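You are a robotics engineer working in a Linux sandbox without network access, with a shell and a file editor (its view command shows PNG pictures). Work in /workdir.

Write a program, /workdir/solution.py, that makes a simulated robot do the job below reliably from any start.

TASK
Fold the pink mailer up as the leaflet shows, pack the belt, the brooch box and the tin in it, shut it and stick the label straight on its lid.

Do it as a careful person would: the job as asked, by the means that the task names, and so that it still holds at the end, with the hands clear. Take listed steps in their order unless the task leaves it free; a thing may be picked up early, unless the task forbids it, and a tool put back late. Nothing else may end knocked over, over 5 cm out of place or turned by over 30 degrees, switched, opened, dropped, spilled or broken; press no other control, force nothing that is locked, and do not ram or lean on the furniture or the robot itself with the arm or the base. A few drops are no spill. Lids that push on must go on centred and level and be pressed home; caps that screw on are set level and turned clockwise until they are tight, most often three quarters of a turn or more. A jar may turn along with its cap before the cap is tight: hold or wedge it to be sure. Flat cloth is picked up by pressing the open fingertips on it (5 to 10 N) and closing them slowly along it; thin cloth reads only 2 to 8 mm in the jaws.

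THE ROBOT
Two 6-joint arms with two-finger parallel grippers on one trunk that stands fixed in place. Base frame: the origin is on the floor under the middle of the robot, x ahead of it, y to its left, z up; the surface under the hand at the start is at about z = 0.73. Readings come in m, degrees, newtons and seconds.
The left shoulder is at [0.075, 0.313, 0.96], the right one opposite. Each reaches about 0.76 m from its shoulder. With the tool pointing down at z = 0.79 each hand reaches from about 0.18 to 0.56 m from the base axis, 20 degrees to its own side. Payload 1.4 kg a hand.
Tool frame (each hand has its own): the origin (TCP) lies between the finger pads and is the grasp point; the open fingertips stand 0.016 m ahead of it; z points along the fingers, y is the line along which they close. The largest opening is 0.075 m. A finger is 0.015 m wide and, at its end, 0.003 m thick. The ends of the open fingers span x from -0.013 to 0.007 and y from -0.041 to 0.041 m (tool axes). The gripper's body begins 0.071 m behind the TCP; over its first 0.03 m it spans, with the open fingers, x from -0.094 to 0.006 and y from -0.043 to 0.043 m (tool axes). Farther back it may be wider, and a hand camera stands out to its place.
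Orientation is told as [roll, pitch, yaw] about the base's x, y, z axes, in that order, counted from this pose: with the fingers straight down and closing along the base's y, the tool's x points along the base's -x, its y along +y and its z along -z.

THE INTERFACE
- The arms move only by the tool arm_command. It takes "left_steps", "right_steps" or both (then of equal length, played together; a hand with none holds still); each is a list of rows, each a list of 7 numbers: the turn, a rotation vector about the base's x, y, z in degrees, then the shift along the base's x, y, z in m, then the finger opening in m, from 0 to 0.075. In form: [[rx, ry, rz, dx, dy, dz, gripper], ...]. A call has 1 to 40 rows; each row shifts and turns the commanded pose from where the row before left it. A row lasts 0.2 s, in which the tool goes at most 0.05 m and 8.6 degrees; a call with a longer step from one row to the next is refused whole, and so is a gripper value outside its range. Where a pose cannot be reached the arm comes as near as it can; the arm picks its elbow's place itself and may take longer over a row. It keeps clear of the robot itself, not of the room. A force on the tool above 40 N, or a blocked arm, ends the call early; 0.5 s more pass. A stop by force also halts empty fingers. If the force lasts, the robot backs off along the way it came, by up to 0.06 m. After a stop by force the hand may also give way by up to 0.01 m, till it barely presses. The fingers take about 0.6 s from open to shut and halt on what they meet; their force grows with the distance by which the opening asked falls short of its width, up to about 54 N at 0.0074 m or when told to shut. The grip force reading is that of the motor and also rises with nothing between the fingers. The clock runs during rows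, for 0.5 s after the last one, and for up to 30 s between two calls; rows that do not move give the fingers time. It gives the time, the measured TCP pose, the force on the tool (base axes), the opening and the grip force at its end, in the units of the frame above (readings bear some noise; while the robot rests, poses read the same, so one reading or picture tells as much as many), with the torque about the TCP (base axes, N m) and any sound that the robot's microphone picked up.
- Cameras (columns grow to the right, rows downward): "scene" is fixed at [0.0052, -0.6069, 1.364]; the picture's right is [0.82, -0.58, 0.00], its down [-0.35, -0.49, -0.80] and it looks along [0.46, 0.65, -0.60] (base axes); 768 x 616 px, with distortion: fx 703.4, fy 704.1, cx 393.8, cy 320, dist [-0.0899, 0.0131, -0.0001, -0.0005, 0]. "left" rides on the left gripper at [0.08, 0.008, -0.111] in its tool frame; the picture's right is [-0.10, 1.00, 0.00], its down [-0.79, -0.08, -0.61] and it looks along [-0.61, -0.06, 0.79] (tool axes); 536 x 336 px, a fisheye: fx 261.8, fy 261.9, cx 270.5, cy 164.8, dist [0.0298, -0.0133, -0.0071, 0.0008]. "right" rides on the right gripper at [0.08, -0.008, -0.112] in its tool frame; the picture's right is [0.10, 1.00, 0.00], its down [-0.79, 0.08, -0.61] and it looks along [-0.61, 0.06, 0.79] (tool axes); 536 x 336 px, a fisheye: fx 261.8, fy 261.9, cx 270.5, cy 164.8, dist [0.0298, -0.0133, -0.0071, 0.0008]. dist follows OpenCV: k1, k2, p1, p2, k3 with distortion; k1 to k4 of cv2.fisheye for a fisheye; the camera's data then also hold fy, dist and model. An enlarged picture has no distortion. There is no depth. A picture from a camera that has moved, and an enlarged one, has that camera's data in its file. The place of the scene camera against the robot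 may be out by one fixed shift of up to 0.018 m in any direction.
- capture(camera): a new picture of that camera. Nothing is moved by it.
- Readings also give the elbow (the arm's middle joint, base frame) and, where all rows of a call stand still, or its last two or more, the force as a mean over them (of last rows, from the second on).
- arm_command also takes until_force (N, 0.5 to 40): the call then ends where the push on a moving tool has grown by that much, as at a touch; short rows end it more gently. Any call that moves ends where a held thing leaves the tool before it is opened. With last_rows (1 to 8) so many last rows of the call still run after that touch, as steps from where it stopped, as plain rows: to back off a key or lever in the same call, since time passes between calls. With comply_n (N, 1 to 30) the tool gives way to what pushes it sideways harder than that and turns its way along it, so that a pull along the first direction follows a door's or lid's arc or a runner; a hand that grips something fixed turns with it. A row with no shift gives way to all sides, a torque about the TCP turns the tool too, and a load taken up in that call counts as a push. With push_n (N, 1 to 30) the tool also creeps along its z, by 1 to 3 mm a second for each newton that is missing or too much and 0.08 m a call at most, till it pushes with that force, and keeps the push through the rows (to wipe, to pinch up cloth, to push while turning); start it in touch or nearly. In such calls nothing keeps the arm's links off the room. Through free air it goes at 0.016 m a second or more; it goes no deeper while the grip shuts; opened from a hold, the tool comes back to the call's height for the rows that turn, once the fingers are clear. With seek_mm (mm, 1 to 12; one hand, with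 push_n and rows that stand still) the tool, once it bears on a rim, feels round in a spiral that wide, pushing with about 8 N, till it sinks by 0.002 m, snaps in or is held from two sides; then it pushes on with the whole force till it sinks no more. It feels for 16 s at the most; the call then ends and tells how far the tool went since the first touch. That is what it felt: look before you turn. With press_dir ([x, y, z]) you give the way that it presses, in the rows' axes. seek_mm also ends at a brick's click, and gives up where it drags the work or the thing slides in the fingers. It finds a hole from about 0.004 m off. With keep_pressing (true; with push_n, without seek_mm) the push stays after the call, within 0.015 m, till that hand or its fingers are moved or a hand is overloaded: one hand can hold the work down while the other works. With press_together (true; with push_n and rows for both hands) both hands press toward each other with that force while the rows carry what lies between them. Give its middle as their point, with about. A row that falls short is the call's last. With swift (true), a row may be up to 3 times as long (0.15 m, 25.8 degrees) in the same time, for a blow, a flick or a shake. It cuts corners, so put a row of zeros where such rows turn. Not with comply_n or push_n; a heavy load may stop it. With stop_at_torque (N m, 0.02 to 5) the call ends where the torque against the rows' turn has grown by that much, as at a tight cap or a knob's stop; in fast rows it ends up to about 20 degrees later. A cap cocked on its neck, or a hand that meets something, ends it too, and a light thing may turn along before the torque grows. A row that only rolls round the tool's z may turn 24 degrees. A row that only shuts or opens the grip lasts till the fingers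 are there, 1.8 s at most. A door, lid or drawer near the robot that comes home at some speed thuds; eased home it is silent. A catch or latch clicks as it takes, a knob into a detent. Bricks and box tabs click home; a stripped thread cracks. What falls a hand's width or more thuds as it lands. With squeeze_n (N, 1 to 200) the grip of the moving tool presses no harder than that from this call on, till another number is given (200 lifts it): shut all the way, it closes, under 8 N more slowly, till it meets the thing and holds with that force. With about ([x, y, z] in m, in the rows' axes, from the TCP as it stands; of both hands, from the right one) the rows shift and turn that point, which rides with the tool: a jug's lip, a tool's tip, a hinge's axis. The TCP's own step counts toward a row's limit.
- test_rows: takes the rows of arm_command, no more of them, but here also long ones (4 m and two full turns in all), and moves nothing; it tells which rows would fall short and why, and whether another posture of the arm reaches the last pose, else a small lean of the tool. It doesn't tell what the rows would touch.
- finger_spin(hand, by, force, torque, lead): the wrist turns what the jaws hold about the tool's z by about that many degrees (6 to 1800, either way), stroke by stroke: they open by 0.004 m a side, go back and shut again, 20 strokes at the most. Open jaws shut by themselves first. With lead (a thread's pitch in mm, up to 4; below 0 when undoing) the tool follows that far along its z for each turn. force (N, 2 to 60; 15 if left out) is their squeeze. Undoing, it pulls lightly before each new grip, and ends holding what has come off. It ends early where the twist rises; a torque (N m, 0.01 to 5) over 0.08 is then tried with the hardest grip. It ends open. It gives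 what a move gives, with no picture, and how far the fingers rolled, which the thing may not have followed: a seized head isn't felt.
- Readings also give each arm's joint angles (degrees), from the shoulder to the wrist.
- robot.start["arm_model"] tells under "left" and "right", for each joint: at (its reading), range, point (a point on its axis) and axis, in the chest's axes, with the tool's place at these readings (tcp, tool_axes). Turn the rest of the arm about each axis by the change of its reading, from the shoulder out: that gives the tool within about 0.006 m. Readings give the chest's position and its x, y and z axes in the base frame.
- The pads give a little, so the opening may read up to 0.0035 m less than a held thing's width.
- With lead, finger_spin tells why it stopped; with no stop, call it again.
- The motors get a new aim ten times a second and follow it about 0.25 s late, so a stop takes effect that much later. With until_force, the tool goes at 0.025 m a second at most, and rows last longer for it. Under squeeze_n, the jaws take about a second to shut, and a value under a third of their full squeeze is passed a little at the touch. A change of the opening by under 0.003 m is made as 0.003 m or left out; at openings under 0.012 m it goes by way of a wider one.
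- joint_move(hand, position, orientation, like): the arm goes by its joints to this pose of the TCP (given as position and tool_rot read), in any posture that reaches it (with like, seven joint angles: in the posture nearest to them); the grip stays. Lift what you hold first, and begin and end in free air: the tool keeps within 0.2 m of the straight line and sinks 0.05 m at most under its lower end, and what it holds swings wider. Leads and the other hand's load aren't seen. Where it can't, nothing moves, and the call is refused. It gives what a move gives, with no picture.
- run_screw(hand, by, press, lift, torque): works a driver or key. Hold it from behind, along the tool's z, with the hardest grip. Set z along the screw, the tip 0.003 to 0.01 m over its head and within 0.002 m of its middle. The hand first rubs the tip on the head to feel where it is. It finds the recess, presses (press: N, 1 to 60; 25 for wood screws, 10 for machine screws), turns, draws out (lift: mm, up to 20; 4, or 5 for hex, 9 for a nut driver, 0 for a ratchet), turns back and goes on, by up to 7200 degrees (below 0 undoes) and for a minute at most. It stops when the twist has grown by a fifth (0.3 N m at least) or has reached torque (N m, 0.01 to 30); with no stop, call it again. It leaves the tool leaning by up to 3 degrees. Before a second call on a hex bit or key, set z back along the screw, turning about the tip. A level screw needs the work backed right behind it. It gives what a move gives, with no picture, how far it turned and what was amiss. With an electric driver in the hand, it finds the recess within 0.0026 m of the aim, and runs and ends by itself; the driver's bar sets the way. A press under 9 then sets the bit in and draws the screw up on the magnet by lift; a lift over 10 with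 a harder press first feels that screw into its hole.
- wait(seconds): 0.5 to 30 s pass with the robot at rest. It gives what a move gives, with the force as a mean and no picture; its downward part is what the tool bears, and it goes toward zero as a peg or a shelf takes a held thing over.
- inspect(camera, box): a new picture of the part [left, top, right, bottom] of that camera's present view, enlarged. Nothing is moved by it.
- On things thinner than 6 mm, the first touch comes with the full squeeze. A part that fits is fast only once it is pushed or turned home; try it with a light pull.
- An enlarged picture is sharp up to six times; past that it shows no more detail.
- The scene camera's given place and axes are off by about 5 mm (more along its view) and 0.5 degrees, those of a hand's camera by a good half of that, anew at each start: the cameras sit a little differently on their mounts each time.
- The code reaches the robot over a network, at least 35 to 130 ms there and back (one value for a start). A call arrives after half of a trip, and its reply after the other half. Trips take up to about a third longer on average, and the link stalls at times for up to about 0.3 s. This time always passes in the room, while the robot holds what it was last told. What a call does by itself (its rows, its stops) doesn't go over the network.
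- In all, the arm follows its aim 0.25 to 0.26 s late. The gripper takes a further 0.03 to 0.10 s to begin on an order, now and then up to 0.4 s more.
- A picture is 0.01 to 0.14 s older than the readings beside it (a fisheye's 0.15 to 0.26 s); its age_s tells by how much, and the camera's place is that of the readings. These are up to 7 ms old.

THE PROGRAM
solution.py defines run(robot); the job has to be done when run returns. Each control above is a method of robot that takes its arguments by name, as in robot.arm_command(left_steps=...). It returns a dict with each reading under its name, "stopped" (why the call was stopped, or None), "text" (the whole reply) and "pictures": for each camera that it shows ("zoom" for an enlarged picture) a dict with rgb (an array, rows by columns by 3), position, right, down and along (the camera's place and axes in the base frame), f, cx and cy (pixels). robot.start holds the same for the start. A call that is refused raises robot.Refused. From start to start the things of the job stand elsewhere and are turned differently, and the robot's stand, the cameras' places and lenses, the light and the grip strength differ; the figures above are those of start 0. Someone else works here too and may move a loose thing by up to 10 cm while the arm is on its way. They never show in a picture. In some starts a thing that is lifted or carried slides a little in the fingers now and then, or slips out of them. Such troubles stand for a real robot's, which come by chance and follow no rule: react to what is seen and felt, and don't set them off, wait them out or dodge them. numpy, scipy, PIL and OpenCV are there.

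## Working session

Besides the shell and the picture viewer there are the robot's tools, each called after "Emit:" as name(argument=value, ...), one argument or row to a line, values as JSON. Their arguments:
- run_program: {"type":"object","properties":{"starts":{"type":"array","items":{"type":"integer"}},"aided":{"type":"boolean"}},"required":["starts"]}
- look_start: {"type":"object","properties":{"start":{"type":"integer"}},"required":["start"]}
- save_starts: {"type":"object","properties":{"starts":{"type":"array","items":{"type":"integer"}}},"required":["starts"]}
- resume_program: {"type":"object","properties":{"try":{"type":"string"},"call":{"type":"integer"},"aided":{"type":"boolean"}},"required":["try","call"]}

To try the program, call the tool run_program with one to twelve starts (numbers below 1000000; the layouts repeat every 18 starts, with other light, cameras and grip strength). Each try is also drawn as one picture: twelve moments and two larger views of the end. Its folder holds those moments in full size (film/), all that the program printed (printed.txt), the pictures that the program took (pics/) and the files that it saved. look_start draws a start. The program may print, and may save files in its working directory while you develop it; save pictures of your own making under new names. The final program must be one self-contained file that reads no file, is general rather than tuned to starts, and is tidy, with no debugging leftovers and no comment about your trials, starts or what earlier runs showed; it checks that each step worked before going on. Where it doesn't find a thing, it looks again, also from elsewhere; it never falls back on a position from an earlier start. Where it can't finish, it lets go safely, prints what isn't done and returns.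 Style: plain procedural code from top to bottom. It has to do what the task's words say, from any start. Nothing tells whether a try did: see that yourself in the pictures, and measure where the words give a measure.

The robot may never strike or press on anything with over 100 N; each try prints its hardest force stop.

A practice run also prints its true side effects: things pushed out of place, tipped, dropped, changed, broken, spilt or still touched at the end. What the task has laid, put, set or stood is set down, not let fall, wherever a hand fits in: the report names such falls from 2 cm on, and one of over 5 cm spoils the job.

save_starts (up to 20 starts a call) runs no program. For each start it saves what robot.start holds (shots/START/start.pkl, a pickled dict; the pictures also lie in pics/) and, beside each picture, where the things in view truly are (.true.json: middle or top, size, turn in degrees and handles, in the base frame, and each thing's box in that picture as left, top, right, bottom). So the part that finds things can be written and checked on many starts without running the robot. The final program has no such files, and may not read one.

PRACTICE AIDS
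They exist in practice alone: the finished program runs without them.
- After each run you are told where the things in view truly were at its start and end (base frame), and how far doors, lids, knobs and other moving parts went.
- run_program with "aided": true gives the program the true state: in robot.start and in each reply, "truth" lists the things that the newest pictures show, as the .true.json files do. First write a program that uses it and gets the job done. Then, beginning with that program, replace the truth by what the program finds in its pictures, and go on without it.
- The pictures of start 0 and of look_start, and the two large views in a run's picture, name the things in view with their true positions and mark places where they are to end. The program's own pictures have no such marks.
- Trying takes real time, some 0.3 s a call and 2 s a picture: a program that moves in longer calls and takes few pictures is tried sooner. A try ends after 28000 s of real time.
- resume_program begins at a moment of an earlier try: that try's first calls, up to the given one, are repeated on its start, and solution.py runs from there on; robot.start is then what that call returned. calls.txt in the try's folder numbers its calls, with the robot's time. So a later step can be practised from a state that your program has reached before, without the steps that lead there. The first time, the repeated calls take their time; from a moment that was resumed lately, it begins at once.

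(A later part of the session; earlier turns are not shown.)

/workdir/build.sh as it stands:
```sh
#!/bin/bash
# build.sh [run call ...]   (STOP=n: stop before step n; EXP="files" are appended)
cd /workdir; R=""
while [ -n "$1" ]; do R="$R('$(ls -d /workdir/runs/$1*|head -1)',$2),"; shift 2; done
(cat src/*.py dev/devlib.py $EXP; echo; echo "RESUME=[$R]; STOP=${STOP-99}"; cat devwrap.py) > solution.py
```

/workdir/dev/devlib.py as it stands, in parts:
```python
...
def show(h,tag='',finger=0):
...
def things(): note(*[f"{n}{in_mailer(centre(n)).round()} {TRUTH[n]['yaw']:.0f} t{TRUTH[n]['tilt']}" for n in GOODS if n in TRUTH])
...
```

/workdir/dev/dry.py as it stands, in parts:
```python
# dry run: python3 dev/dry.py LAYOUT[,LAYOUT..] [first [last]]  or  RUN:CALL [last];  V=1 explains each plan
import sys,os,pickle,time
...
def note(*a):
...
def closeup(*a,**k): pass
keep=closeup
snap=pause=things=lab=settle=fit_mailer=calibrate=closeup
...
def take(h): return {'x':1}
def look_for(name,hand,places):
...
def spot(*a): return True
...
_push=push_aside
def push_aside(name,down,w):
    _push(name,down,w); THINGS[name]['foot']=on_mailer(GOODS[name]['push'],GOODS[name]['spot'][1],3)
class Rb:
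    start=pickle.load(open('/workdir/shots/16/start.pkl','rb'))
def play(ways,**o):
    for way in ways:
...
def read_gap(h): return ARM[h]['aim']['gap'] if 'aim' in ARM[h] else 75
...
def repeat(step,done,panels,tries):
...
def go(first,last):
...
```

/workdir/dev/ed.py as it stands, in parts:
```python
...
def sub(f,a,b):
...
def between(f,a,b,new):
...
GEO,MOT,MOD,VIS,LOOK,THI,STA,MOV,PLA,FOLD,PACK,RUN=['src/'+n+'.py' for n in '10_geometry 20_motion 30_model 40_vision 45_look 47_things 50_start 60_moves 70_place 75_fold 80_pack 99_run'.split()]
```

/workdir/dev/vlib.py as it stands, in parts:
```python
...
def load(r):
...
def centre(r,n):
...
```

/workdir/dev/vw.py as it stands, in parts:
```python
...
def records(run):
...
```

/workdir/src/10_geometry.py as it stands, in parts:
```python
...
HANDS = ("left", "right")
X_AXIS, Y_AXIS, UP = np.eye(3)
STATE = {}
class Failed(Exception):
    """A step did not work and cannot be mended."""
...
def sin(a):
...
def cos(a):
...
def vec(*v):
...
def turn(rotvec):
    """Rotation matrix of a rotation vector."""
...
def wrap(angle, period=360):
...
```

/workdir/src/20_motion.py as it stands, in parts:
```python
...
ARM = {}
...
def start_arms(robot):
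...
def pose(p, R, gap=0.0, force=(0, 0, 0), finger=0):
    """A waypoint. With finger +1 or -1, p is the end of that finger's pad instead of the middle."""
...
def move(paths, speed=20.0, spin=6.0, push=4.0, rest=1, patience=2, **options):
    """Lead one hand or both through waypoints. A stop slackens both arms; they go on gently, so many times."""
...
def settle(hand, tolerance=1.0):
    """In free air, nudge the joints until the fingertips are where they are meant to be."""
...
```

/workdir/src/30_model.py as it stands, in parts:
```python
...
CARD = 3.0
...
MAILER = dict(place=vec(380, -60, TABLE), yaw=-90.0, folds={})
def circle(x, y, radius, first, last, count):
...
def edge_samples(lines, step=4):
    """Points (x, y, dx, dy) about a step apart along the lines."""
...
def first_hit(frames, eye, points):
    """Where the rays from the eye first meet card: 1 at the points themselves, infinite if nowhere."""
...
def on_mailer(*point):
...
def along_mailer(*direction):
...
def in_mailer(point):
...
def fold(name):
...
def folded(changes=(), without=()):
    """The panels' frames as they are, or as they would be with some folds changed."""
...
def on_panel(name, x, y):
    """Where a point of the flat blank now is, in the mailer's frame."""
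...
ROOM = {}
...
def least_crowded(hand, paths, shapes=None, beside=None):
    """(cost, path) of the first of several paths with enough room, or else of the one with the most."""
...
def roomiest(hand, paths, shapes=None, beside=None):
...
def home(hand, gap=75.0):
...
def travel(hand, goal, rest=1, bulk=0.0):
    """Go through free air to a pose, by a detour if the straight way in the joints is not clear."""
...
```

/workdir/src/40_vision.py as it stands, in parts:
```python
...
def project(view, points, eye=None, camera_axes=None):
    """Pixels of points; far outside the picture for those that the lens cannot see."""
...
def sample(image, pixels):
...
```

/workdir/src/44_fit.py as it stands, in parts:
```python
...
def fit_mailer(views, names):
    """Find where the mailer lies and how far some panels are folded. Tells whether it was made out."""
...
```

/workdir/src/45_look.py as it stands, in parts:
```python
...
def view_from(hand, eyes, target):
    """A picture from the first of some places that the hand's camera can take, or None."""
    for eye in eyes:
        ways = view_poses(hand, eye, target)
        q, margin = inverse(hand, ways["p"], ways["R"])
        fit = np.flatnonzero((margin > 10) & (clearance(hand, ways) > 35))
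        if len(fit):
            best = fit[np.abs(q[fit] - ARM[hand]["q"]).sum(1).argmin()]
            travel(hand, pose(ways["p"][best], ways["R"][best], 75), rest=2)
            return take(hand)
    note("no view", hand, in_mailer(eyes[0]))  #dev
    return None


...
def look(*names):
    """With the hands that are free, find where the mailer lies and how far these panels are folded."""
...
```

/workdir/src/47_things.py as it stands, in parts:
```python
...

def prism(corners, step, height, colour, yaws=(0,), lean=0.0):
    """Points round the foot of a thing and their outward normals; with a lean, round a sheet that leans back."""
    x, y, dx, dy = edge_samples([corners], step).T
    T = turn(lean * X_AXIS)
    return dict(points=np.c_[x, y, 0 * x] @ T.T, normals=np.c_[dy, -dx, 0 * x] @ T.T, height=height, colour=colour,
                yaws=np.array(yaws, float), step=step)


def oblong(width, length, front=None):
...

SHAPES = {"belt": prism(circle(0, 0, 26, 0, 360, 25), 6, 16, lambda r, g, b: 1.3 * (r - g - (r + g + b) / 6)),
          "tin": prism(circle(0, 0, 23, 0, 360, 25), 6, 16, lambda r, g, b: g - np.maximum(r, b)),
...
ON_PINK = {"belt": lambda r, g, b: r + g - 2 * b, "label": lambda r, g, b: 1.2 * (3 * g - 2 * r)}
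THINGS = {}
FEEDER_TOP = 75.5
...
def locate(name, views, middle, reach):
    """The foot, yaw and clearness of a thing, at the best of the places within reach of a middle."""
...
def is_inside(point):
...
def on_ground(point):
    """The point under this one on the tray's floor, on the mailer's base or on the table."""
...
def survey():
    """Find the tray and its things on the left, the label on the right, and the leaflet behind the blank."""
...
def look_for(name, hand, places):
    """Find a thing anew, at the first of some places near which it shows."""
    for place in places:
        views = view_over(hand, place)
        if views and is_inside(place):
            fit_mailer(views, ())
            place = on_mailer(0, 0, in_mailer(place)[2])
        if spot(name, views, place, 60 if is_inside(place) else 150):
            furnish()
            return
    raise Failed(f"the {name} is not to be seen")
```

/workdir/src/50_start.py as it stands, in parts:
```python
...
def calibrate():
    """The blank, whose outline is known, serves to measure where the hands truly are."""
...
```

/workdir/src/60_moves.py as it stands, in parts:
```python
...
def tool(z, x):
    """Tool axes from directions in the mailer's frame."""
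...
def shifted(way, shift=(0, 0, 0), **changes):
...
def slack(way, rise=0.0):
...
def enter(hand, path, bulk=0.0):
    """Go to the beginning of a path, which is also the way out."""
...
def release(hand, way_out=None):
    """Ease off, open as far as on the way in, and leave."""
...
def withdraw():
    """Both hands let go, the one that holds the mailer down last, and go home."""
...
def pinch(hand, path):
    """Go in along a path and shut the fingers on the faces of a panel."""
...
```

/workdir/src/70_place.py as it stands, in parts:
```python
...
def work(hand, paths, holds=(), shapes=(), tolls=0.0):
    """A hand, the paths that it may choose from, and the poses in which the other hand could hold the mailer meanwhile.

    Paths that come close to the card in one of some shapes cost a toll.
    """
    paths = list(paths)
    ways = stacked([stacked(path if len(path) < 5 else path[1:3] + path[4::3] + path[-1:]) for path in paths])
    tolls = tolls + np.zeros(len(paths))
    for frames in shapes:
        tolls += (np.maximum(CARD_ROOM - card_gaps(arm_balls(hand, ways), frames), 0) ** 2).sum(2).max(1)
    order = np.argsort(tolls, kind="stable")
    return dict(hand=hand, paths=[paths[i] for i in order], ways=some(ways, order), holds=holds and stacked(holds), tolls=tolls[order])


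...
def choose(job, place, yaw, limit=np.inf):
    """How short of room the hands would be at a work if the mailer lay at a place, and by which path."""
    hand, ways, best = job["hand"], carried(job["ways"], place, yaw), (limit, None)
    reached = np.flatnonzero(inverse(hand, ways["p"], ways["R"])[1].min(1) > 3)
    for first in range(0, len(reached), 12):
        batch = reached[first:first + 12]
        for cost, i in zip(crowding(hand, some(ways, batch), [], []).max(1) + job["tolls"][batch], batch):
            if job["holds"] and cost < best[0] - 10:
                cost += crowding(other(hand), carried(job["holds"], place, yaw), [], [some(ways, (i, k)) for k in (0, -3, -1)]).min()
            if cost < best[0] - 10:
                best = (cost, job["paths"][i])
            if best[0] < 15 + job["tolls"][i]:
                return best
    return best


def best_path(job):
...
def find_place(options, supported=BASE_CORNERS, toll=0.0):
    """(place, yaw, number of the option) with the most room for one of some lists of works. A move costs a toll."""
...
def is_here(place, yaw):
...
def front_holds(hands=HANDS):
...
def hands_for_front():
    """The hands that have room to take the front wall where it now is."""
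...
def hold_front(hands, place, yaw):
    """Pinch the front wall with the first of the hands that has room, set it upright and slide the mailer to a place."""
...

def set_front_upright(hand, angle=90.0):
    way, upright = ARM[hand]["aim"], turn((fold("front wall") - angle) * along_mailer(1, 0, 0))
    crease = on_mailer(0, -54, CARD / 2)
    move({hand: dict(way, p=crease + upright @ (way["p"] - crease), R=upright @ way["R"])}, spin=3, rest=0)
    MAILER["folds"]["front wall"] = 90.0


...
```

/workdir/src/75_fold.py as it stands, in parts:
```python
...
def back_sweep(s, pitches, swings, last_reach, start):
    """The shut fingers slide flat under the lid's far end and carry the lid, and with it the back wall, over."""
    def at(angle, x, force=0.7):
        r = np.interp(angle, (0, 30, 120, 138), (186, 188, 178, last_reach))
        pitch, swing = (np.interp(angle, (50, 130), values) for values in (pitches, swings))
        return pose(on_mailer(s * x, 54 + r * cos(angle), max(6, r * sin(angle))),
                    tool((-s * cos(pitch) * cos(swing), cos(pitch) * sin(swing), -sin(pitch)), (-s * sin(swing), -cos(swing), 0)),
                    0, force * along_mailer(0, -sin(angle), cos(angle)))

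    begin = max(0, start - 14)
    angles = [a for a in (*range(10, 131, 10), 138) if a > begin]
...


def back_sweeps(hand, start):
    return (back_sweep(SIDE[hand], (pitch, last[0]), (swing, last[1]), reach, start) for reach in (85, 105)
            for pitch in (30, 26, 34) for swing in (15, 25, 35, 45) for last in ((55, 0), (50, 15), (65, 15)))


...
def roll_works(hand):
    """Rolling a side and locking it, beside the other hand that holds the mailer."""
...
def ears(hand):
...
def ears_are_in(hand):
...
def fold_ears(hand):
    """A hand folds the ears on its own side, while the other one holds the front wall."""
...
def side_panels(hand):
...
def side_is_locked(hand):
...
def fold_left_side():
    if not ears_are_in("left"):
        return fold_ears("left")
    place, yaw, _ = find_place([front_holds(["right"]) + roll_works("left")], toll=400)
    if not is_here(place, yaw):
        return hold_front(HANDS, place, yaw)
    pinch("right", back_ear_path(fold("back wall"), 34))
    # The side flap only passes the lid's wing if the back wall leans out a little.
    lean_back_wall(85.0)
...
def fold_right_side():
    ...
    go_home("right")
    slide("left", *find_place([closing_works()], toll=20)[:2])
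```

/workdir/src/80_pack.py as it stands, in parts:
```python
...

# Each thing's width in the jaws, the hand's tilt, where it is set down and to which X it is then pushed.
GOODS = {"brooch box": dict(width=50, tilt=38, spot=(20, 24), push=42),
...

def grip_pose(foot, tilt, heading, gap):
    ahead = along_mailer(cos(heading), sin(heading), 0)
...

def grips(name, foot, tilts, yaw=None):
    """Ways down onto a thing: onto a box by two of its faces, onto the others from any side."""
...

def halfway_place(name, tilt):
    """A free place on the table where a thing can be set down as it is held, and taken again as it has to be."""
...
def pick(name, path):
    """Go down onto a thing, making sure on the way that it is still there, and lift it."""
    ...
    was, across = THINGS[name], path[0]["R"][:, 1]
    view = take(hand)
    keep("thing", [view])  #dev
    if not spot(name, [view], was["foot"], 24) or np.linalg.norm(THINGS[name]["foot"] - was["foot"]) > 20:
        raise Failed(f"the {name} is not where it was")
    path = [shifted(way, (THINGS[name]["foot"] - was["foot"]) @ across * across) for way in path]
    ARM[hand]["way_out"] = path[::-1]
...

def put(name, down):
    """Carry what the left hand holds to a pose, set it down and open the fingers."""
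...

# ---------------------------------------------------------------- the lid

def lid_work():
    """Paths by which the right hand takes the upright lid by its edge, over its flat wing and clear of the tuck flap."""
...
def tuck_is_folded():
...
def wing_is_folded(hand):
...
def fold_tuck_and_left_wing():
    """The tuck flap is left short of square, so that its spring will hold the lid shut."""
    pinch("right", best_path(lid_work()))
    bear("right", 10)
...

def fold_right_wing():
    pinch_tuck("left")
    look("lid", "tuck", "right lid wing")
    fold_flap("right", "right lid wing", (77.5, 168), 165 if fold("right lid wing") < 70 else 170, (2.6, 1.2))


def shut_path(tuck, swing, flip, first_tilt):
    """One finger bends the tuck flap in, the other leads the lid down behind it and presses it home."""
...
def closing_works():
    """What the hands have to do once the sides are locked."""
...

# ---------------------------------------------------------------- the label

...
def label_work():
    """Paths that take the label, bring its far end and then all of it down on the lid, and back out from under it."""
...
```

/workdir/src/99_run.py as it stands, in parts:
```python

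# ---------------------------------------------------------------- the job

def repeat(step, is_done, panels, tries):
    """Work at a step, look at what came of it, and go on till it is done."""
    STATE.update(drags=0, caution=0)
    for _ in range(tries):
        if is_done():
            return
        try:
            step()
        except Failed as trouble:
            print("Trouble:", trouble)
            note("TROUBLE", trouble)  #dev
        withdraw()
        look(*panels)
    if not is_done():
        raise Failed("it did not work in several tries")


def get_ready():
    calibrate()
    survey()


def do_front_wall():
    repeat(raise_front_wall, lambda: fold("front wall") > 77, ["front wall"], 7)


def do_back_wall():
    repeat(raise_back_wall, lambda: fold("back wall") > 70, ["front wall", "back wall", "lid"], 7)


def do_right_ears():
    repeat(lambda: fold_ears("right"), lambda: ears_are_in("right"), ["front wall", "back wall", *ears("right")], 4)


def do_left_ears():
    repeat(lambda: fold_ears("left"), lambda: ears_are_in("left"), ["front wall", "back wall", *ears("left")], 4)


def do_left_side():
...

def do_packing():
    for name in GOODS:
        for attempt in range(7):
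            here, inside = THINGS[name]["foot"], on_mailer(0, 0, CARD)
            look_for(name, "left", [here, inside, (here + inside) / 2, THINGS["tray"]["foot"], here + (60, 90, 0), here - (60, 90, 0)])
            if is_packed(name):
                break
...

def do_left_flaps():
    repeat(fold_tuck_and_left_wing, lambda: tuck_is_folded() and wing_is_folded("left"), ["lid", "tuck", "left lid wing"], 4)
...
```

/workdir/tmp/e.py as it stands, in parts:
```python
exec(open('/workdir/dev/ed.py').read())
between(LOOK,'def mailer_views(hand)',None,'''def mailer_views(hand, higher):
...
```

```bash
cd /workdir; cat > tmp/e1.py <<'E'
exec(open('/workdir/dev/ed.py').read())
sub(FOLD,"for swing in (15, 25, 35, 45) for last","for swing in (15, 20, 24) for last")
sub(FOLD,'''    """The shut fingers slide flat under the lid's far end and carry the lid, and with it the back wall, over."""''',
'''    """The shut fingers slide flat past the lid's wing, under its far end, and carry it and the back wall over."""''')
sub(FOLD,"(186, 188, 178, last_reach)","(186 + swings[0] / 6, 188, 178, last_reach)")
# things
sub(THI,'''def prism(corners, step, height, colour, yaws=(0,), lean=0.0):
    """Points round the foot of a thing and their outward normals; with a lean, round a sheet that leans back."""
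    x, y, dx, dy = edge_samples([corners], step).T
    T = turn(lean * X_AXIS)
    return dict(points=np.c_[x, y, 0 * x] @ T.T, normals=np.c_[dy, -dx, 0 * x] @ T.T, height=height, colour=colour,
                yaws=np.array(yaws, float), step=step)''',
'''def prism(corners, step, heights, colour, yaws=(0,), lean=0.0):
    """Points round the coloured part of a thing and their outward normals; with a lean, round a sheet that leans back."""
    x, y, dx, dy = edge_samples([corners], step).T
    T = turn(lean * X_AXIS)
    return dict(points=np.c_[x, y, 0 * x + heights[0]] @ T.T, normals=np.c_[dy, -dx, 0 * x] @ T.T, height=np.ptp(heights),
                colour=colour, yaws=np.array(yaws, float), step=step)''')
between(THI,'SHAPES = {','THINGS = {}','''SHAPES = {"belt": prism(circle(0, 0, 26, 0, 360, 25), 6, (0, 16), lambda r, g, b: 1.3 * (r - g - (r + g + b) / 6)),
          "tin": prism(circle(0, 0, 23, 0, 360, 25), 6, (0, 16), lambda r, g, b: g - np.maximum(r, b)),
          "brooch box": prism(oblong(50, 44), 6, (9, 16), lambda r, g, b: 1.3 * (b - (r + g) / 2), range(0, 180, 15)),
          "tray": prism(oblong(110, 260), 14, (0, 12), lambda r, g, b: r - b, range(0, 180, 6)),
          "label": prism(oblong(56, 76), 7, (0,), whiteness, range(-140, -39, 10)),
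          "leaflet": prism(oblong(420, 297, 0), 20, (0,), whiteness, range(-115, -64, 5), 62)}
ON_PINK = {"belt": lambda r, g, b: r + g - 2 * b, "brooch box": lambda r, g, b: b - r, "label": lambda r, g, b: 1.2 * (3 * g - 2 * r)}
''')
sub(THI,'''        if views and is_inside(place):
            fit_mailer(views, ())
            place = on_mailer(0, 0, in_mailer(place)[2])
''','''        if is_inside(place):
            place = on_mailer(0, 0, in_mailer(place)[2])
''')
E
python3 tmp/e1.py; cat dev/ed.py; cat > tmp/tg.py <<'E'
exec(open('/workdir/dev/vlib.py').read())
import glob
rng=np.random.default_rng(0); res={}
for run in ['077_start32','077_start33','077_start38','077_start39','074_start18','074_start19','074_start20','074_start22','074_start24','074_start26']:
    for r in records(run):
        if r['kind']!='thing' or not r['views'] or r['n']<400 or not r['T0'] or r['views'][0]['camera']!='left': continue
        v=load(r)[0]
        for name in ('belt','brooch box','tin'):
            t=r['truth'].get(name)
            if not t or t['n']<r['n']-1 or t['tilt']>5: continue
            c=centre(r,name); u=project(v,c)
            if not(30<u[0]<500 and 20<u[1]<300) or sample(v['behind arms'],u[None])[0]>0.5: continue
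            ins=is_inside(c); foot=on_ground(c)
            if ins and first_hit(folded(),v['eye'],c[None]+8*UP)[0]<0.97: continue
            near=np.linalg.norm(v['eye']-c)<230
            mid=on_mailer(0,0,3) if ins else foot+rng.uniform(-10,10,3)*(1,1,0)
            f=locate(name,[v],mid,60 if ins else 24 if near else 150)
            res.setdefault((name,'in' if ins else 'near' if near else 'far'),[]).append((f['clearness'],np.linalg.norm((f['foot']-foot)[:2]),run,r['n']))
for k,v in sorted(res.items()):
    a=np.array([x[:2] for x in v]); print(k,len(v),'clear',np.percentile(a[:,0],(0,10,50)).round(2).tolist(),'err',np.percentile(a[:,1],(50,90,100)).round(1).tolist(),[(x[2][-2:],x[3],round(x[0],2).item(),round(x[1])) for x in v if x[0]<0.25 or x[1]>12][:6])
E
./build.sh; export OMP_NUM_THREADS=1 OPENBLAS_NUM_THREADS=1; time python3 tmp/tg.py
```

```text
import os; os.chdir('/workdir')
def sub(f,a,b):
    s=open(f).read(); assert a in s,(f,a); open(f,'w').write(s.replace(a,b))
def between(f,a,b,new):
    s=open(f).read(); i=s.index(a); j=s.index(b,i) if b else len(s); open(f,'w').write(s[:i]+new+s[j:])
GEO,MOT,MOD,VIS,LOOK,THI,STA,MOV,PLA,FOLD,PACK,RUN=['src/'+n+'.py' for n in '10_geometry 20_motion 30_model 40_vision 45_look 47_things 50_start 60_moves 70_place 75_fold 80_pack 99_run'.split()]
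('belt', 'far') 20 clear [0.35, 0.37, 0.46] err [5.8, 8.7, 9.3] []
('belt', 'in') 14 clear [0.23, 0.34, 0.4] err [2.8, 4.3, 20.2] [('32', 1173, 0.23000000417232513, 20)]
('belt', 'near') 9 clear [0.33, 0.35, 0.46] err [4.9, 8.2, 8.9] []
('brooch box', 'far') 12 clear [0.38, 0.38, 0.76] err [5.0, 7.2, 8.1] []
('brooch box', 'in') 23 clear [0.39, 0.49, 0.59] err [2.3, 3.9, 4.5] []
('brooch box', 'near') 12 clear [0.48, 0.51, 0.81] err [4.8, 7.0, 7.5] []
('tin', 'far') 18 clear [0.18, 0.27, 0.39] err [5.9, 10.2, 21.8] [('32', 1011, 0.3700000047683716, 12), ('22', 1679, 0.18000000715255737, 22)]
('tin', 'in') 3 clear [0.66, 0.66, 0.66] err [1.8, 3.2, 3.5] []
('tin', 'near') 10 clear [0.31, 0.32, 0.4] err [8.5, 14.0, 15.4] [('32', 1072, 0.3100000023841858, 15), ('39', 1187, 0.41999998688697815, 14)]
real	0m8.852s
user	0m5.575s
sys	0m3.060s
```

```bash
cd /workdir; cat > tmp/e2.py <<'E'
exec(open('/workdir/dev/ed.py').read())
between(PACK,"# Each thing's width in the jaws","def grip_pose",'''# Each thing's width, the tilt at which the hand clears the lid and the front wall, where it is set down, and its side.
GOODS = {"belt": dict(width=52, tilt=46, spot=(-21, 24), side=-1),
         "brooch box": dict(width=50, tilt=46, spot=(20, 24), side=1),
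         "tin": dict(width=46, tilt=21, spot=(-1, -20), side=0)}
GRIP_HEIGHT = 6.0


def is_packed(name):
    """The belt and the brooch box lie in the back corners, and the tin before them, clear of the lid's flaps."""
    here, inside = THINGS[name]["foot"], on_mailer(0, 0, CARD)
    look_for(name, "left", [here, inside, (here + inside) / 2, THINGS["tray"]["foot"], here + (60, 90, 0), here - (60, 90, 0)])
    (x, y, _), side = in_mailer(THINGS[name]["foot"]), GOODS[name]["side"]
    return is_inside(THINGS[name]["foot"]) and (side * x > 33 and y > 14 if side else abs(x) < 14 and -28 < y < -11)


''')
between(PACK,"def grips(","def halfway_place",'''def grips(name, foot, tilts, yaw=None, rooms=(20,)):
    """Ways down onto a thing, with some room in the jaws: onto a box by two of its faces, onto the others from any side."""
    square = name == "brooch box" and yaw is not None
    headings = yaw - MAILER["yaw"] + np.arange(0, 360, 90) if square else np.arange(0, 360, 10)
    for room, tilt in product((12,) if is_inside(foot) else rooms, tilts):
        for heading in sorted(headings, key=lambda a: abs(wrap(a - 90))):
            way = grip_pose(foot, tilt, heading, GOODS[name]["width"] + room)
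            yield [shifted(way, 55 * UP), shifted(way, 20 * UP), way]


''')
sub(PACK,'''    view = take(hand)
    keep("thing", [view])  #dev
    if not spot(name, [view], was["foot"], 24) or np.linalg.norm(THINGS[name]["foot"] - was["foot"]) > 20:
        raise Failed(f"the {name} is not where it was")
''','''    if not is_inside(was["foot"]):
        view = take(hand)
        keep("thing", [view])  #dev
        if not spot(name, [view], was["foot"], 24) or np.linalg.norm(THINGS[name]["foot"] - was["foot"]) > 20:
            raise Failed(f"the {name} is not where it was")
''')
between(PACK,"def put(","# ---------------------------------------------------------------- the lid",'''def above(way):
    """Places over a pose in the mailer, away from the lid."""
    return [shifted(way, along_mailer(0, -height * 0.15 * (in_mailer(way["p"])[1] > 0), height)) for height in (24, 55, 85)]


def put(name, down):
    """Carry what the left hand holds to a pose, set it down and let go."""
    hand, width = "left", read_gap("left")
    down = dict(down, gap=width, shut=0)
    travel(hand, above(down)[-1], bulk=24)
    settle(hand)
    snap(hand); show(hand, f"over {read_gap(hand):.1f}")  #dev
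    if read_gap(hand) < width - 12:
        raise Failed(f"the {name} slipped out of the fingers")
    free = pose(down["p"], down["R"], width + 7)
    ARM[hand]["way_out"] = [free, *above(free)]
    move({hand: [*above(down)[::-1], shifted(down, 8 * UP)]}, speed=8, rest=0)
    move({hand: shifted(down, -1 * UP, force=-2 * UP)}, speed=2, push=1)
    snap(hand); show(hand, "down"); things()  #dev
    move({hand: [free, free, above(free)[0]]}, speed=6, rest=0, squeeze_n=200)
    release(hand)
    THINGS[name] = dict(THINGS[name], foot=on_ground(down["p"] - down["R"][:, 2] * (5, 5, 0)))


def push_aside(name):
    """The open hand does not fit beside a side wall, so a thing is pushed there with the shut fingers."""
    goods, (x, y, _) = GOODS[name], in_mailer(THINGS[name]["foot"])
    behind, end, back = (grip_pose(on_mailer(*point, CARD + 1), goods["tilt"], 90, 0) for point in
                         ((x - goods["side"] * (goods["width"] / 2 + 7), min(y, 24)), (17 * goods["side"], 24), (10 * goods["side"], 24)))
    enter("left", [*above(behind)[::-1], behind])
    settle("left")
    move({"left": [*above(behind)[::-1], behind]}, speed=8, rest=0)
    ARM["left"]["way_out"] = [back, *above(back)]
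    move({"left": [end, end, back]}, speed=4, rest=0)
    snap("left"); things()  #dev
    release("left")


def carry_in(name):
    """A thing that cannot be taken at about the tilt at which it goes into the mailer is first moved to a handier place."""
    goods, thing = GOODS[name], THINGS[name]
    cost, path = least_crowded("left", grips(name, thing["foot"], goods["tilt"] + vec(0, -4, 4, -8, 8, -12), thing["yaw"]))
    note("room", "left", cost)  #dev
    if cost < 450:
        down = grip_pose(on_mailer(*goods["spot"], CARD), goods["tilt"], 90, 0)
    else:
        path = roomiest("left", grips(name, thing["foot"], range(0, 53, 4), thing["yaw"], (20, 12)))
        down = halfway_place(name, np.degrees(np.arccos(-path[0]["R"][2, 2])))
    taken, width = pick(name, path), read_gap("left")
    try:
        put(name, down)
    except Failed:
        if read_gap("left") > width - 12 and not ARM["left"]["way_out"]:
            put(name, taken)
        raise


def pack(name):
    def can_be_pushed():
        x, y, _ = in_mailer(THINGS[name]["foot"])
        return is_inside(THINGS[name]["foot"]) and GOODS[name]["side"] * x > 0 and y > 8

    STATE["at work on"] = ("tray", *GOODS)
    ROOM.pop(name, None)
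    if not can_be_pushed():
        carry_in(name)
    if can_be_pushed():
        push_aside(name)


''')
between(RUN,"def do_packing","def do_left_flaps",'''def do_packing():
    for name in GOODS:
        repeat(lambda: pack(name), lambda: is_packed(name), ["lid"], 6)


''')
s=open('dev/dry.py').read()
s=s.replace('''def push_aside(name,down,w):
    _push(name,down,w); THINGS[name]['foot']=on_mailer(GOODS[name]['push'],GOODS[name]['spot'][1],3)''','''def push_aside(name):
    _push(name); THINGS[name]['foot']=on_mailer(43*GOODS[name]['side'],GOODS[name]['spot'][1],3)''')
open('dev/dry.py','w').write(s)
E
python3 tmp/e2.py; sed -n 1,30p src/10_geometry.py
```

```text
"""Fold a roll-end mailer, pack three things in it, shut it and label it.

Lengths are in millimetres and angles in degrees, except where the robot is spoken to.
The mailer's own frame has its origin on the table under the middle of its base,
X to the right, Y toward the lid and Z up.
"""
import re

import cv2
import numpy as np
from scipy.optimize import least_squares
from scipy.spatial import ConvexHull
from scipy.spatial.transform import Rotation

HANDS = ("left", "right")
X_AXIS, Y_AXIS, UP = np.eye(3)
STATE = {}


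class Failed(Exception):
    """A step did not work and cannot be mended."""


# ---------------------------------------------------------------- small geometry

def sin(a):
    return np.sin(np.radians(a))


def cos(a):
```

```bash
cd /workdir; cat > tmp/e3.py <<'E'
exec(open('/workdir/dev/ed.py').read())
sub(GEO,"import re\n","import re\nfrom itertools import product\n")
sub(PLA,"path[1:3] + path[4::3] + path[-1:]","path[:3] + path[4::3] + path[-1:]")
sub(PLA,"for k in (0, -3, -1)]","for k in (1, -3, -1)]")
sub(PLA,'''def set_front_upright(''','''def make_room(works, toll=80.0):
    """Slide the mailer by its front wall if it lies badly for some works. Tells whether it did."""
    place, yaw, number = find_place([works + front_holds([hand]) for hand in hands_for_front()] or [works], toll=toll)
    return not is_here(place, yaw) and bool(hold_front(HANDS, place, yaw))


def set_front_upright(''')
sub(PLA,"place, yaw, number = find_place([works + front_holds","place, yaw, _ = find_place([works + front_holds")
sub(PACK,'''    STATE["at work on"] = ("tray", *GOODS)
    ROOM.pop(name, None)
    if not can_be_pushed():''','''    if make_room([put_work()], 200):
        return
    STATE["at work on"] = ("tray", *GOODS)
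    ROOM.pop(name, None)
    if not can_be_pushed():''')
sub(PACK,'''def halfway_place(''','''def put_work():
    puts = [grip_pose(on_mailer(*goods["spot"], CARD), goods["tilt"], 90, goods["width"]) for goods in GOODS.values()]
    return work("left", [puts + [shifted(puts[0], 85 * UP)]])


def halfway_place(''')
between(PACK,"def shut_path(","# ---------------------------------------------------------------- the label",'''def shut_path(start, tuck, swing, flip, first_tilt):
    """One finger bends the tuck flap in, the other leads the lid down behind it and presses it home."""
    hinge = on_panel("lid", 0, 115)

    def ray(angle):
        return vec(0, -sin(angle), cos(angle))

    def way(behind, tilt, gap, force):
        R = tool(cos(swing) * ray(180 + tilt) - sin(swing) * X_AXIS, flip * X_AXIS)
        return pose(on_mailer(*(behind + gap / 2 * ray(90 + tilt))), R, gap, along_mailer(0, *force))

    def both(lid, tuck, force, wider=0.0, rise=0.0):
        corner, tilt = hinge + 103.5 * ray(lid), np.interp(lid, (0, 60), (first_tilt, 30))
        ahead = corner + 37 * ray(lid + tuck) + CARD / 2 * ray(lid + tuck - 90)
        line, back = ray(90 + tilt), ray(lid - 90)
        gap = wider + (CARD / 2 - (ahead - corner) @ back) / (-line @ back)
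        return way(ahead - gap * line + rise * UP, tilt, gap, force)

    def one(lid, tilt, gap, force=3.5):
        return way(hinge + 72 * ray(lid) + CARD / 2 * ray(lid - 90), tilt, gap, (0, -force))

    down = np.interp(start, (15, 45), (-4.5, -2.5))
    return [both(start, tuck, (0, 0), 10, 35), both(start, tuck, (0, 0), 10, 6), both(start, tuck, (0, 0), 8),
            both(start, 90, (0, down), 6), both(start, 105, (0.3, down), 5), both(start + 2, 122, (0.3, down)),
            *(both(lid, np.interp(lid, (0, 60), (122, 114)), (-np.interp(lid, (15, 40), (2, 0)), np.interp(lid, (15, 45), (-4.5, -2.5))))
              for lid in (10, 20, 30, 40, 50, 58, 64, 69) if lid > start + 3),
            one(71, 15, 44), one(74, 0, 48), one(82, 0, 52), one(90, 0, 52), one(90, 0, 52, 9)]


def lid_is_shut():
    return fold("lid") + fold("back wall") > 174


def shut_work(start=0.0, tuck=68.0):
    return work("right", [shut_path(start, tuck, swing, flip, tilt) for tilt in (-14, -6) for swing in (0, 15, 30) for flip in (1, -1)])


def shut_lid():
    start = np.clip(fold("lid") - 3, 0, 55)
    if start < 15 and make_room([shut_work(), label_work()]):
        return
    path = best_path(shut_work(start, fold("tuck")))
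    enter("right", path)
    move({"right": path[1]}, speed=8)
    settle("right")
    for first in range(2, len(path), 2):
        move({"right": path[first:first + 2]}, speed=7, push=2)
        closeup(); show("right", f"lid {read_gap('right'):.1f}")  #dev
    release("right", [slack(path[-1]), slack(path[-1], 150)])
    MAILER["folds"].update({"lid": 90.0, "tuck": 90.0})


''')
sub(PACK,'''    pinch("right", best_path(lid_work()))''','''    if make_room([lid_work(), shut_work()]):
        return
    pinch("right", best_path(lid_work()))''')
sub(PACK,'''def fold_right_wing():
''','''def fold_right_wing():
    if make_room([lid_work(), shut_work()]):
        return
''')
sub(FOLD,"find_place([closing_works()], toll=20)","find_place([[lid_work(), put_work(), shut_work(), label_work()]], toll=20)")
sub(FOLD,'''    place, yaw, _ = find_place([front_holds(["right"]) + roll_works("left")], toll=400)
    if not is_here(place, yaw):
        return hold_front(HANDS, place, yaw)
''','''    if make_room(roll_works("left"), 400):
        return
''')
sub(LOOK,'''            travel(hand, pose(ways["p"][best], ways["R"][best], 75), rest=2)
            return take(hand)
''','''            if attempt(travel, hand, pose(ways["p"][best], ways["R"][best], 75), 2):
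                return take(hand)
''')
sub(GEO,'''    """A step did not work and cannot be mended."""
''','''    """A step did not work."""


def attempt(step, *arguments):
    """Do a step and tell whether it worked."""
    try:
        step(*arguments)
    except (Failed, STATE["robot"].Refused) as trouble:
        print("Trouble:", trouble)
        note("TROUBLE", trouble)  #dev
        return False
    return True
''')
open(RUN,'w').write('''

# ---------------------------------------------------------------- the job

def repeat(step, is_done, panels, tries):
    """Work at a step, look at what came of it, and go on till it is done."""
    STATE.update(drags=0, caution=0)
    for _ in range(tries):
        if is_done():
            return
        attempt(step)
        if not attempt(withdraw):
            withdraw()
        look(*panels)
    if not is_done():
        raise Failed("it did not work in several tries")


def get_ready():
    """finding the things"""
    calibrate()
    survey()


def do_front_wall():
    """folding the front wall"""
    repeat(raise_front_wall, lambda: fold("front wall") > 77, ["front wall"], 8)


def do_back_wall():
    """folding the back wall"""
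    repeat(raise_back_wall, lambda: fold("back wall") > 70, ["front wall", "back wall", "lid"], 7)


def do_right_ears():
    """folding the right ears"""
    repeat(lambda: fold_ears("right"), lambda: ears_are_in("right"), ["front wall", "back wall", *ears("right")], 5)


def do_left_ears():
    """folding the left ears"""
    repeat(lambda: fold_ears("left"), lambda: ears_are_in("left"), ["front wall", "back wall", *ears("left")], 5)


def do_left_side():
    """rolling and locking the left side"""
    repeat(fold_left_side, lambda: side_is_locked("left"), ["back wall", "left back ear", *side_panels("left")], 5)


def do_right_side():
    """rolling and locking the right side"""
    repeat(fold_right_side, lambda: side_is_locked("right"), side_panels("right"), 4)


def do_packing():
    """packing the belt, the brooch box and the tin"""
    for name in GOODS:
        if not attempt(repeat, lambda: pack(name), lambda: is_packed(name), ["lid"], 6) and not is_inside(THINGS[name]["foot"]):
            raise Failed(f"the {name} is not in the mailer")
    withdraw()


def do_left_flaps():
    """folding the tuck flap and the lid's left wing"""
    repeat(fold_tuck_and_left_wing, lambda: tuck_is_folded() and wing_is_folded("left"), ["lid", "tuck", "left lid wing"], 5)


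def do_right_wing():
    """folding the lid's right wing"""
    repeat(fold_right_wing, lambda: wing_is_folded("right"), ["lid", "tuck", "right lid wing"], 5)


def do_lid():
    """shutting the lid"""
    repeat(shut_lid, lid_is_shut, ["lid", "tuck"], 4)


def do_label():
    """sticking the label on"""
    repeat(stick_label, label_is_on, [], 4)


STEPS = [get_ready, do_front_wall, do_back_wall, do_right_ears, do_left_ears, do_left_side, do_right_side, do_packing,
         do_left_flaps, do_right_wing, do_lid, do_label]


def run(robot):
    start_arms(robot)
    for number, step in enumerate(STEPS):
        if not attempt(step):
            print("Not done:", "; ".join(rest.__doc__ for rest in STEPS[number:]))
            break
    else:
        print("The mailer is folded, packed, shut and labelled.")
    attempt(withdraw)
''')
s=open('dev/dry.py').read()
s=s.replace("class Rb:\n","class Rb:\n    class Refused(Exception): pass\n")
open('dev/dry.py','w').write(s)
E
python3 tmp/e3.py; ./build.sh; cat dev/lib.py; export OMP_NUM_THREADS=1 OPENBLAS_NUM_THREADS=1; (python3 dev/dry.py 0,1,2,3,4,5,6,7,8 > tmp/d1.txt 2>&1 & python3 dev/dry.py 9,10,11,12,13,14,15,16,17 > tmp/d2.txt 2>&1; wait); cat tmp/d1.txt tmp/d2.txt | grep -E "layout|FAIL|!!|Error|TROUBLE|noview" | cut -c1-260
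```

```text
import glob,sys
exec(''.join(open(f).read() for f in sorted(glob.glob('/workdir/src/*.py'))))
np.set_printoptions(suppress=True,linewidth=200,precision=1)
def note(*a): pass
def show(*a): pass
Still running in the background as job /tmp/bash_jobs.1000/4ed7da02e55d (pid 16698).
```

```bash
cd /workdir; cat tmp/d1.txt tmp/d2.txt | cut -c1-200 | head -60
```

```text
layout 0 (393, -79, -114)
   do_front_wall place 163 [374. -30. 730.] -90 0 place 10 [374. -30. 730.] -90 0 rR0 place 10 [374. -30. 730.] -90 0 rR7 hL12 (7s)
   do_back_wall place 6 [374. -30. 730.] -90 0 rR0 rL4 hR255 hR0 (5s)
   do_right_ears place 2 [374. -30. 730.] -90 0 rL0 pR150 pR147 (11s)
   do_left_ears place 37 [374. -30. 730.] -90 0 rR0 pL148 pL134 (10s)
   do_left_side place 37 [374. -30. 730.] -90 0 rL0 rR0 (1s)
   do_right_side place 2 [374. -30. 730.] -90 0 rR49 place 28 [374. -30. 730.] -90 0 (1s)
   do_packing place 2 [374. -30. 730.] -90 0 rL0 place 2 [374. -30. 730.] -90 0 rL0 place 2 [374. -30. 730.] -90 0 rL0 (2s)
   do_left_flaps place 2 [374. -30. 730.] -90 0 rR0 pL0 pL58 (8s)
   do_right_wing place 2 [374. -30. 730.] -90 0 rL0 pR47 (5s)
   do_lid place 28 [374. -30. 730.] -90 0 rR0 (0s)
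   do_label place 28 [374. -30. 730.] -90 0 rR26 hL1 (1s)
layout 1 (470, -51, -54)
   do_front_wall place 226 [470. -51. 730.] -54 0 rR22 place 204 [470. -51. 730.] -54 0 rR0 hL5 (4s)
   do_back_wall place 26 [366. -15. 730.] -90 0 rR0 rL0 hR218 hR0 (5s)
   do_right_ears place 0 [366. -15. 730.] -90 0 rL0 pR155 pR130 (12s)
   do_left_ears place 18 [374.  15. 730.] -90 0 rR0 pL148 pL117 (12s)
   do_left_side place 16 [374.  15. 730.] -90 0 rL0 (0s)
   do_right_side place 2 [366.   0. 730.] -90 0 rR49 place 26 [366.   0. 730.] -90 0 (1s)
   do_packing place 1 [366.   0. 730.] -90 0 rL0 place 1 [366.   0. 730.] -90 0 rL7 place 1 [366.   0. 730.] -90 0 rL0 (2s)
   do_left_flaps place 1 [366.   0. 730.] -90 0 rR0 pL0 pL48 (8s)
   do_right_wing place 1 [366.   0. 730.] -90 0 rL25 pR48 (5s)
   do_lid place 26 [366.   0. 730.] -90 0 rR0 (1s)
   do_label place 26 [366.   0. 730.] -90 0 rR26 hL1 (1s)
layout 2 (272, 52, -105)
   do_front_wall place 426 [310. 135. 730.] -130 1 place 272 [310. 135. 730.] -130 1 rL26 place 246 [310. 135. 730.] -130 1 rL55 hR1 (10s)
   do_back_wall FAILED there is no place where the hands have room
layout 3 (342, -30, -108)
   do_front_wall place 104 [342. -30. 730.] -108 1 rL46 place 57 [342. -30. 730.] -108 1 rL3 hR1 (6s)
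   do_back_wall place 23 [350. -15. 730.] -90 0 rR0 rL0 hR212 hR52 (5s)
   do_right_ears place 96 [342.   0. 730.] -82 0 rL0 pR168 pR1295 (19s)
   do_left_ears place 43 [366.   0. 730.] -90 0 rR0 pL161 pL110 (14s)
   do_left_side place 42 [366.   0. 730.] -90 0 rL1 (1s)
   do_right_side place 6 [366.  15. 730.] -90 0 rR49 place 37 [382.   0. 730.] -90 0 (3s)
   do_packing place 5 [382.   0. 730.] -90 0 rL14 place 5 [382.   0. 730.] -90 0 rL0 place 5 [382.   0. 730.] -90 0 rL0 (2s)
   do_left_flaps place 5 [382.   0. 730.] -90 0 rR0 pL13 pL47 (8s)
   do_right_wing place 5 [382.   0. 730.] -90 0 rL25 pR57 (5s)
   do_lid place 16 [382.   0. 730.] -90 0 rR0 (0s)
   do_label place 16 [382.   0. 730.] -90 0 rR11 hL1 (1s)
layout 4 (344, -44, -98)
   do_front_wall place 169 [350. -30. 730.] -82 0 place 18 [350. -30. 730.] -82 0 rR0 place 18 [350. -30. 730.] -82 0 rR13 hL1 (9s)
   do_back_wall place 113 [350. -30. 730.] -82 0 rR0 rL108 hR305 hR103 (7s)
   do_right_ears place 106 [350. -30. 730.] -82 0 rL0 pR168 pR166 (11s)
   do_left_ears place 219 [374.  15. 730.] -90 0 rR0 pL148 pL122 (13s)
   do_left_side place 16 [374.  15. 730.] -90 0 rL0 (0s)
   do_right_side place 3 [374.  15. 730.] -90 0 rR49 place 260 [366.  15. 730.] -74 0 (11s)
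   do_packing place 18 [366.  15. 730.] -74 0 rL0 place 18 [366.  15. 730.] -74 0 rL7 place 18 [366.  15. 730.] -74 0 rL0 (4s)
   do_left_flaps place 22 [366.  15. 730.] -74 0 rR0 pL0 pL65 (9s)
   do_right_wing place 22 [366.  15. 730.] -74 0 rL0 pR40 (4s)
   do_lid place 39 [366.  15. 730.] -74 0 rR4 (0s)
   do_label place 35 [366.  15. 730.] -74 0 rR17 hL0 (2s)
layout 5 (410, -113, -86)
   do_front_wall place 203 [422. -30. 730.] -90 0 place 48 [422. -30. 730.] -90 0 rR0 place 48 [422. -30. 730.] -90 0 rR10 hL12 (6s)
   do_back_wall place 224 [366. -30. 730.] -90 0 rR0 rL0 hR237 hR0 (5s)
   do_right_ears place 1 [366. -30. 730.] -90 0 rL0 pR156 pR130 (11s)
   do_left_ears place 60 [366. -30. 730.] -90 0 rR0 pL156 pL110 (10s)
   do_left_side place 60 [366. -30. 730.] -90 0 rL2 (0s)
   do_right_side place 1 [366. -30. 730.] -90 0 rR49 place 262 [366.  15. 730.] -74 0 (7s)
   do_packing place 18 [366.  15. 730.] -74 0 rL0 place 18 [366.  15. 730.] -74 0 rL7 place 18 [366.  15. 730.] -74 0 rL0 (5s)
   do_left_flaps place 22 [366.  15. 730.] -74 0 rR0 pL0 pL65 (9s)
```

```bash
cd /workdir; cat tmp/d1.txt tmp/d2.txt | grep -E "layout|FAIL|!!|Error|TROUBLE|noview|\([0-9]{2,3}s|back_wall" | grep -v -E "ears.*\(1[0-9]s" | cut -c1-220 | tail -n +12; ps aux | grep dry.py | head
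```

```text
   do_right_side place 3 [374.  15. 730.] -90 0 rR49 place 260 [366.  15. 730.] -74 0 (11s)
layout 5 (410, -113, -86)
   do_back_wall place 224 [366. -30. 730.] -90 0 rR0 rL0 hR237 hR0 (5s)
layout 6 (333, -42, -52)
   do_back_wall place 36 [326.  15. 730.] -90 0 rR0 rL0 hR217 hR10 (5s)
layout 7 (461, -117, -95)
   do_back_wall place 269 [398. -30. 730.] -90 1 rL0 rR0 hL213 hL0 (5s)
layout 8 (501, -44, -52)
   do_back_wall place 137 [470. -30. 730.] -74 0 rR0 rL0 hR300 hR96 (5s)
layout 9 (297, -24, -96)
   do_front_wall place 228 [342.  45. 730.] -58 0 place 73 [342.  45. 730.] -58 0 rR0 place 73 [342.  45. 730.] -58 0 rR0 hL1 (11s)
   do_back_wall place 198 [342.  45. 730.] -58 0 rR0 rL125 hR300 hR0 (4s)
   do_right_ears place 487 [334.   0. 730.] -82 0 rR0 place 260 [342.  15. 730.] -82 0 rL0 pR187 pR432 (21s)
   do_left_flaps place 22 [366.  15. 730.] -74 0 rR0 pL0 pL65 (10s)
layout 10 (330, -8, -109)
   do_front_wall place 180 [350.  30. 730.] -74 0 place 27 [350.  30. 730.] -74 0 rR0 place 27 [350.  30. 730.] -74 0 rR7 hL1 (15s)
   do_back_wall place 246 [318.  15. 730.] -90 0 rR0 rL0 hR221 hR12 (7s)
layout 11 (459, -152, -127)
   do_back_wall place 55 [ 422. -105.  730.] -82 0 rR0 rL0 hR300 hR4 (4s)
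layout 12 (312, -157, -88)
   do_back_wall place 36 [342. -75. 730.] -74 0 rR0 rL11 hR300 hR0 (5s)
   do_right_side place 6 [358. -75. 730.] -90 0 rR49 place 777 [366. -30. 730.] -82 0 (49s)
   do_lid place 555 [366. -30. 730.] -82 0 rR0 (69s)
layout 13 (347, -66, -88)
   do_back_wall place 33 [358. -45. 730.] -90 1 rL0 rR2 hL204 hL0 (4s)
layout 14 (433, -158, -78)
   do_back_wall place 62 [ 366. -150.  730.] -90 0 rR0 rL9 hR301 hR12 (5s)
layout 15 (377, -116, -81)
   do_back_wall place 56 [ 358. -150.  730.] -90 0 rR0 rL5 hR305 hR12 (13s)
   do_left_ears place 48 [374. -90. 730.] -90 0 rR0 pL146 pL180 (20s)
layout 16 (414, -95, -99)
   do_back_wall place 25 [358. -30. 730.] -90 0 rR0 rL0 hR224 hR0 (4s)
layout 17 (442, -47, -81)
   do_back_wall place 26 [374. -15. 730.] -90 0 rR0 rL0 hR229 hR0 (4s)
agent    16888  0.0  0.0   4320  2656 ?        S    00:26   0:00 grep dry.py
```

```bash
cd /workdir; cat dev/layouts.py | head -30; grep -A14 "layout 12" tmp/d2.txt | cut -c1-200; grep -E "^[0-9]+ (place|=====)" runs/077_start38/log.txt | head -20
```

```text
MAIL=[(393,-79,-114),(470,-51,-54),(272,52,-105),(342,-30,-108),(344,-44,-98),(410,-113,-86),(333,-42,-52),(461,-117,-95),(501,-44,-52),(297,-24,-96),(330,-8,-109),(459,-152,-127),(312,-157,-88),(347,-66,-88),(433,-158,-78),(377,-116,-81),(414,-95,-99),(442,-47,-81)]
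LAB=[(451,-351,-120),(540,-382,-89),(340,-265,-69),(427,-259,-116),(395,-343,-86),(438,-447,-64),(377,-314,-119),(489,-442,-93),(479,-348,-80),(390,-288,-75),(421,-247,-110),(475,-451,-90),(313,-470,-100),(414,-302,-121),(428,-461,-113),(462,-370,-107),(493,-339,-94),(542,-240,-121)]
TRAY=[(507,307,26),(492,320,66),(234,425,-145),(355,376,-5),(495,359,-43),(452,270,-96),(512,315,-64),(619,247,-1),(525,375,40),(396,373,131),(526,326,79),(547,226,-64),(357,217,-90),(389,281,-87),(393,213,3),(535,200,-4),(440,311,-96),(658,333,81)]
EDGE=[232,290,121,187,204,275,148,324,316,159,174,276,179,214,286,235,272,300]
LEAF=[(678,-86,-93),(762,-70,-94),(565,-33,-99),(660,-34,-90),(651,-56,-83),(745,-165,-84),(618,-49,-99),(761,-141,-97),(766,-21,-92),(611,0,-93),(652,-63,-85),(740,-149,-86),(617,-244,-97),(684,-121,-76),(724,-139,-93),(720,-207,-80),(730,-80,-96),(768,8,-93)]
def set_layout(i):
    x,y,a=MAIL[i]; MAILER.update(place=vec(x,y,730),yaw=float(a),folds={})
    for n,T,z in(('label',LAB,805.5),('tray',TRAY,730),('leaflet',LEAF,730)): THINGS[n]=dict(foot=vec(*T[i][:2],z),yaw=T[i][2])
    x,y,a=TRAY[i]; THINGS['feeder']=THINGS['label']
    for n,d,b in(('belt',-80,0),('brooch box',0,4),('tin',80,0)): THINGS[n]=dict(foot=vec(x,y,736)+turn(a*UP)@vec(0,d,0),yaw=a+b)
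    furnish()
layout 12 (312, -157, -88)
   do_front_wall place 179 [342. -75. 730.] -74 0 place 25 [342. -75. 730.] -74 0 rR0 place 25 [342. -75. 730.] -74 0 rR0 hL1 (8s)
   do_back_wall place 36 [342. -75. 730.] -74 0 rR0 rL11 hR300 hR0 (5s)
   do_right_ears place 207 [358. -75. 730.] -90 0 rL0 pR163 pR130 (11s)
   do_left_ears place 119 [358. -75. 730.] -90 0 rR0 pL163 pL121 (10s)
   do_left_side place 114 [358. -75. 730.] -90 0 rL2 (0s)
   do_right_side place 6 [358. -75. 730.] -90 0 rR49 place 777 [366. -30. 730.] -82 0 (49s)
   do_packing place 5 [366. -30. 730.] -82 0 rL0 place 5 [366. -30. 730.] -82 0 rL7 place 5 [366. -30. 730.] -82 0 rL0 (3s)
   do_left_flaps place 5 [366. -30. 730.] -82 0 rR0 pL0 pL58 (8s)
   do_right_wing place 5 [366. -30. 730.] -82 0 rL3 pR40 (5s)
   do_lid place 555 [366. -30. 730.] -82 0 rR0 (69s)
   do_label place 555 [366. -30. 730.] -82 0 rR550 hL5 (1s)
layout 13 (347, -66, -88)
   do_front_wall place 155 [358. -45. 730.] -90 0 place 4 [358. -45. 730.] -90 0 rR0 place 4 [358. -45. 730.] -90 0 rR2 hL5 (6s)
   do_back_wall place 33 [358. -45. 730.] -90 1 rL0 rR2 hL204 hL0 (4s)
0 ===== 0 get_ready t=0 real=0
135 ===== 1 do_front_wall t=160 real=133
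135 place 292.1 [326.   45.  730.3] -50.0 0
184 place 460.3 [342.   45.  730.3] -50.0 0
233 place 101.7 [341.5  40.7 730.3] -51.6 0
280 place 100.7 [342.3  41.3 730.3] -51.5 0
371 ===== 2 do_back_wall t=465 real=472
371 place 88.6 [310.   45.  730.3] -66.0 0
486 ===== 3 do_right_ears t=624 real=658
486 place 54.7 [374.   75.  730.3] -98.0 0
541 place 51.1 [374.   75.  730.3] -98.0 0
692 ===== 4 do_left_ears t=855 real=898
692 place 53.5 [406.   90.  730.3] -82.0 0
841 ===== 5 do_left_side t=1007 real=1044
841 place 51.5 [407.8  88.3 730.3] -82.2 0
1077 ===== 6 do_right_side t=1242 real=1275
1085 place 40.0 [382.   75.  730.3] -74.0 0
1138 place 215.9 [382.    0.  730.3] -74.0 0
1169 ===== 7 do_packing t=1399 real=1446
```

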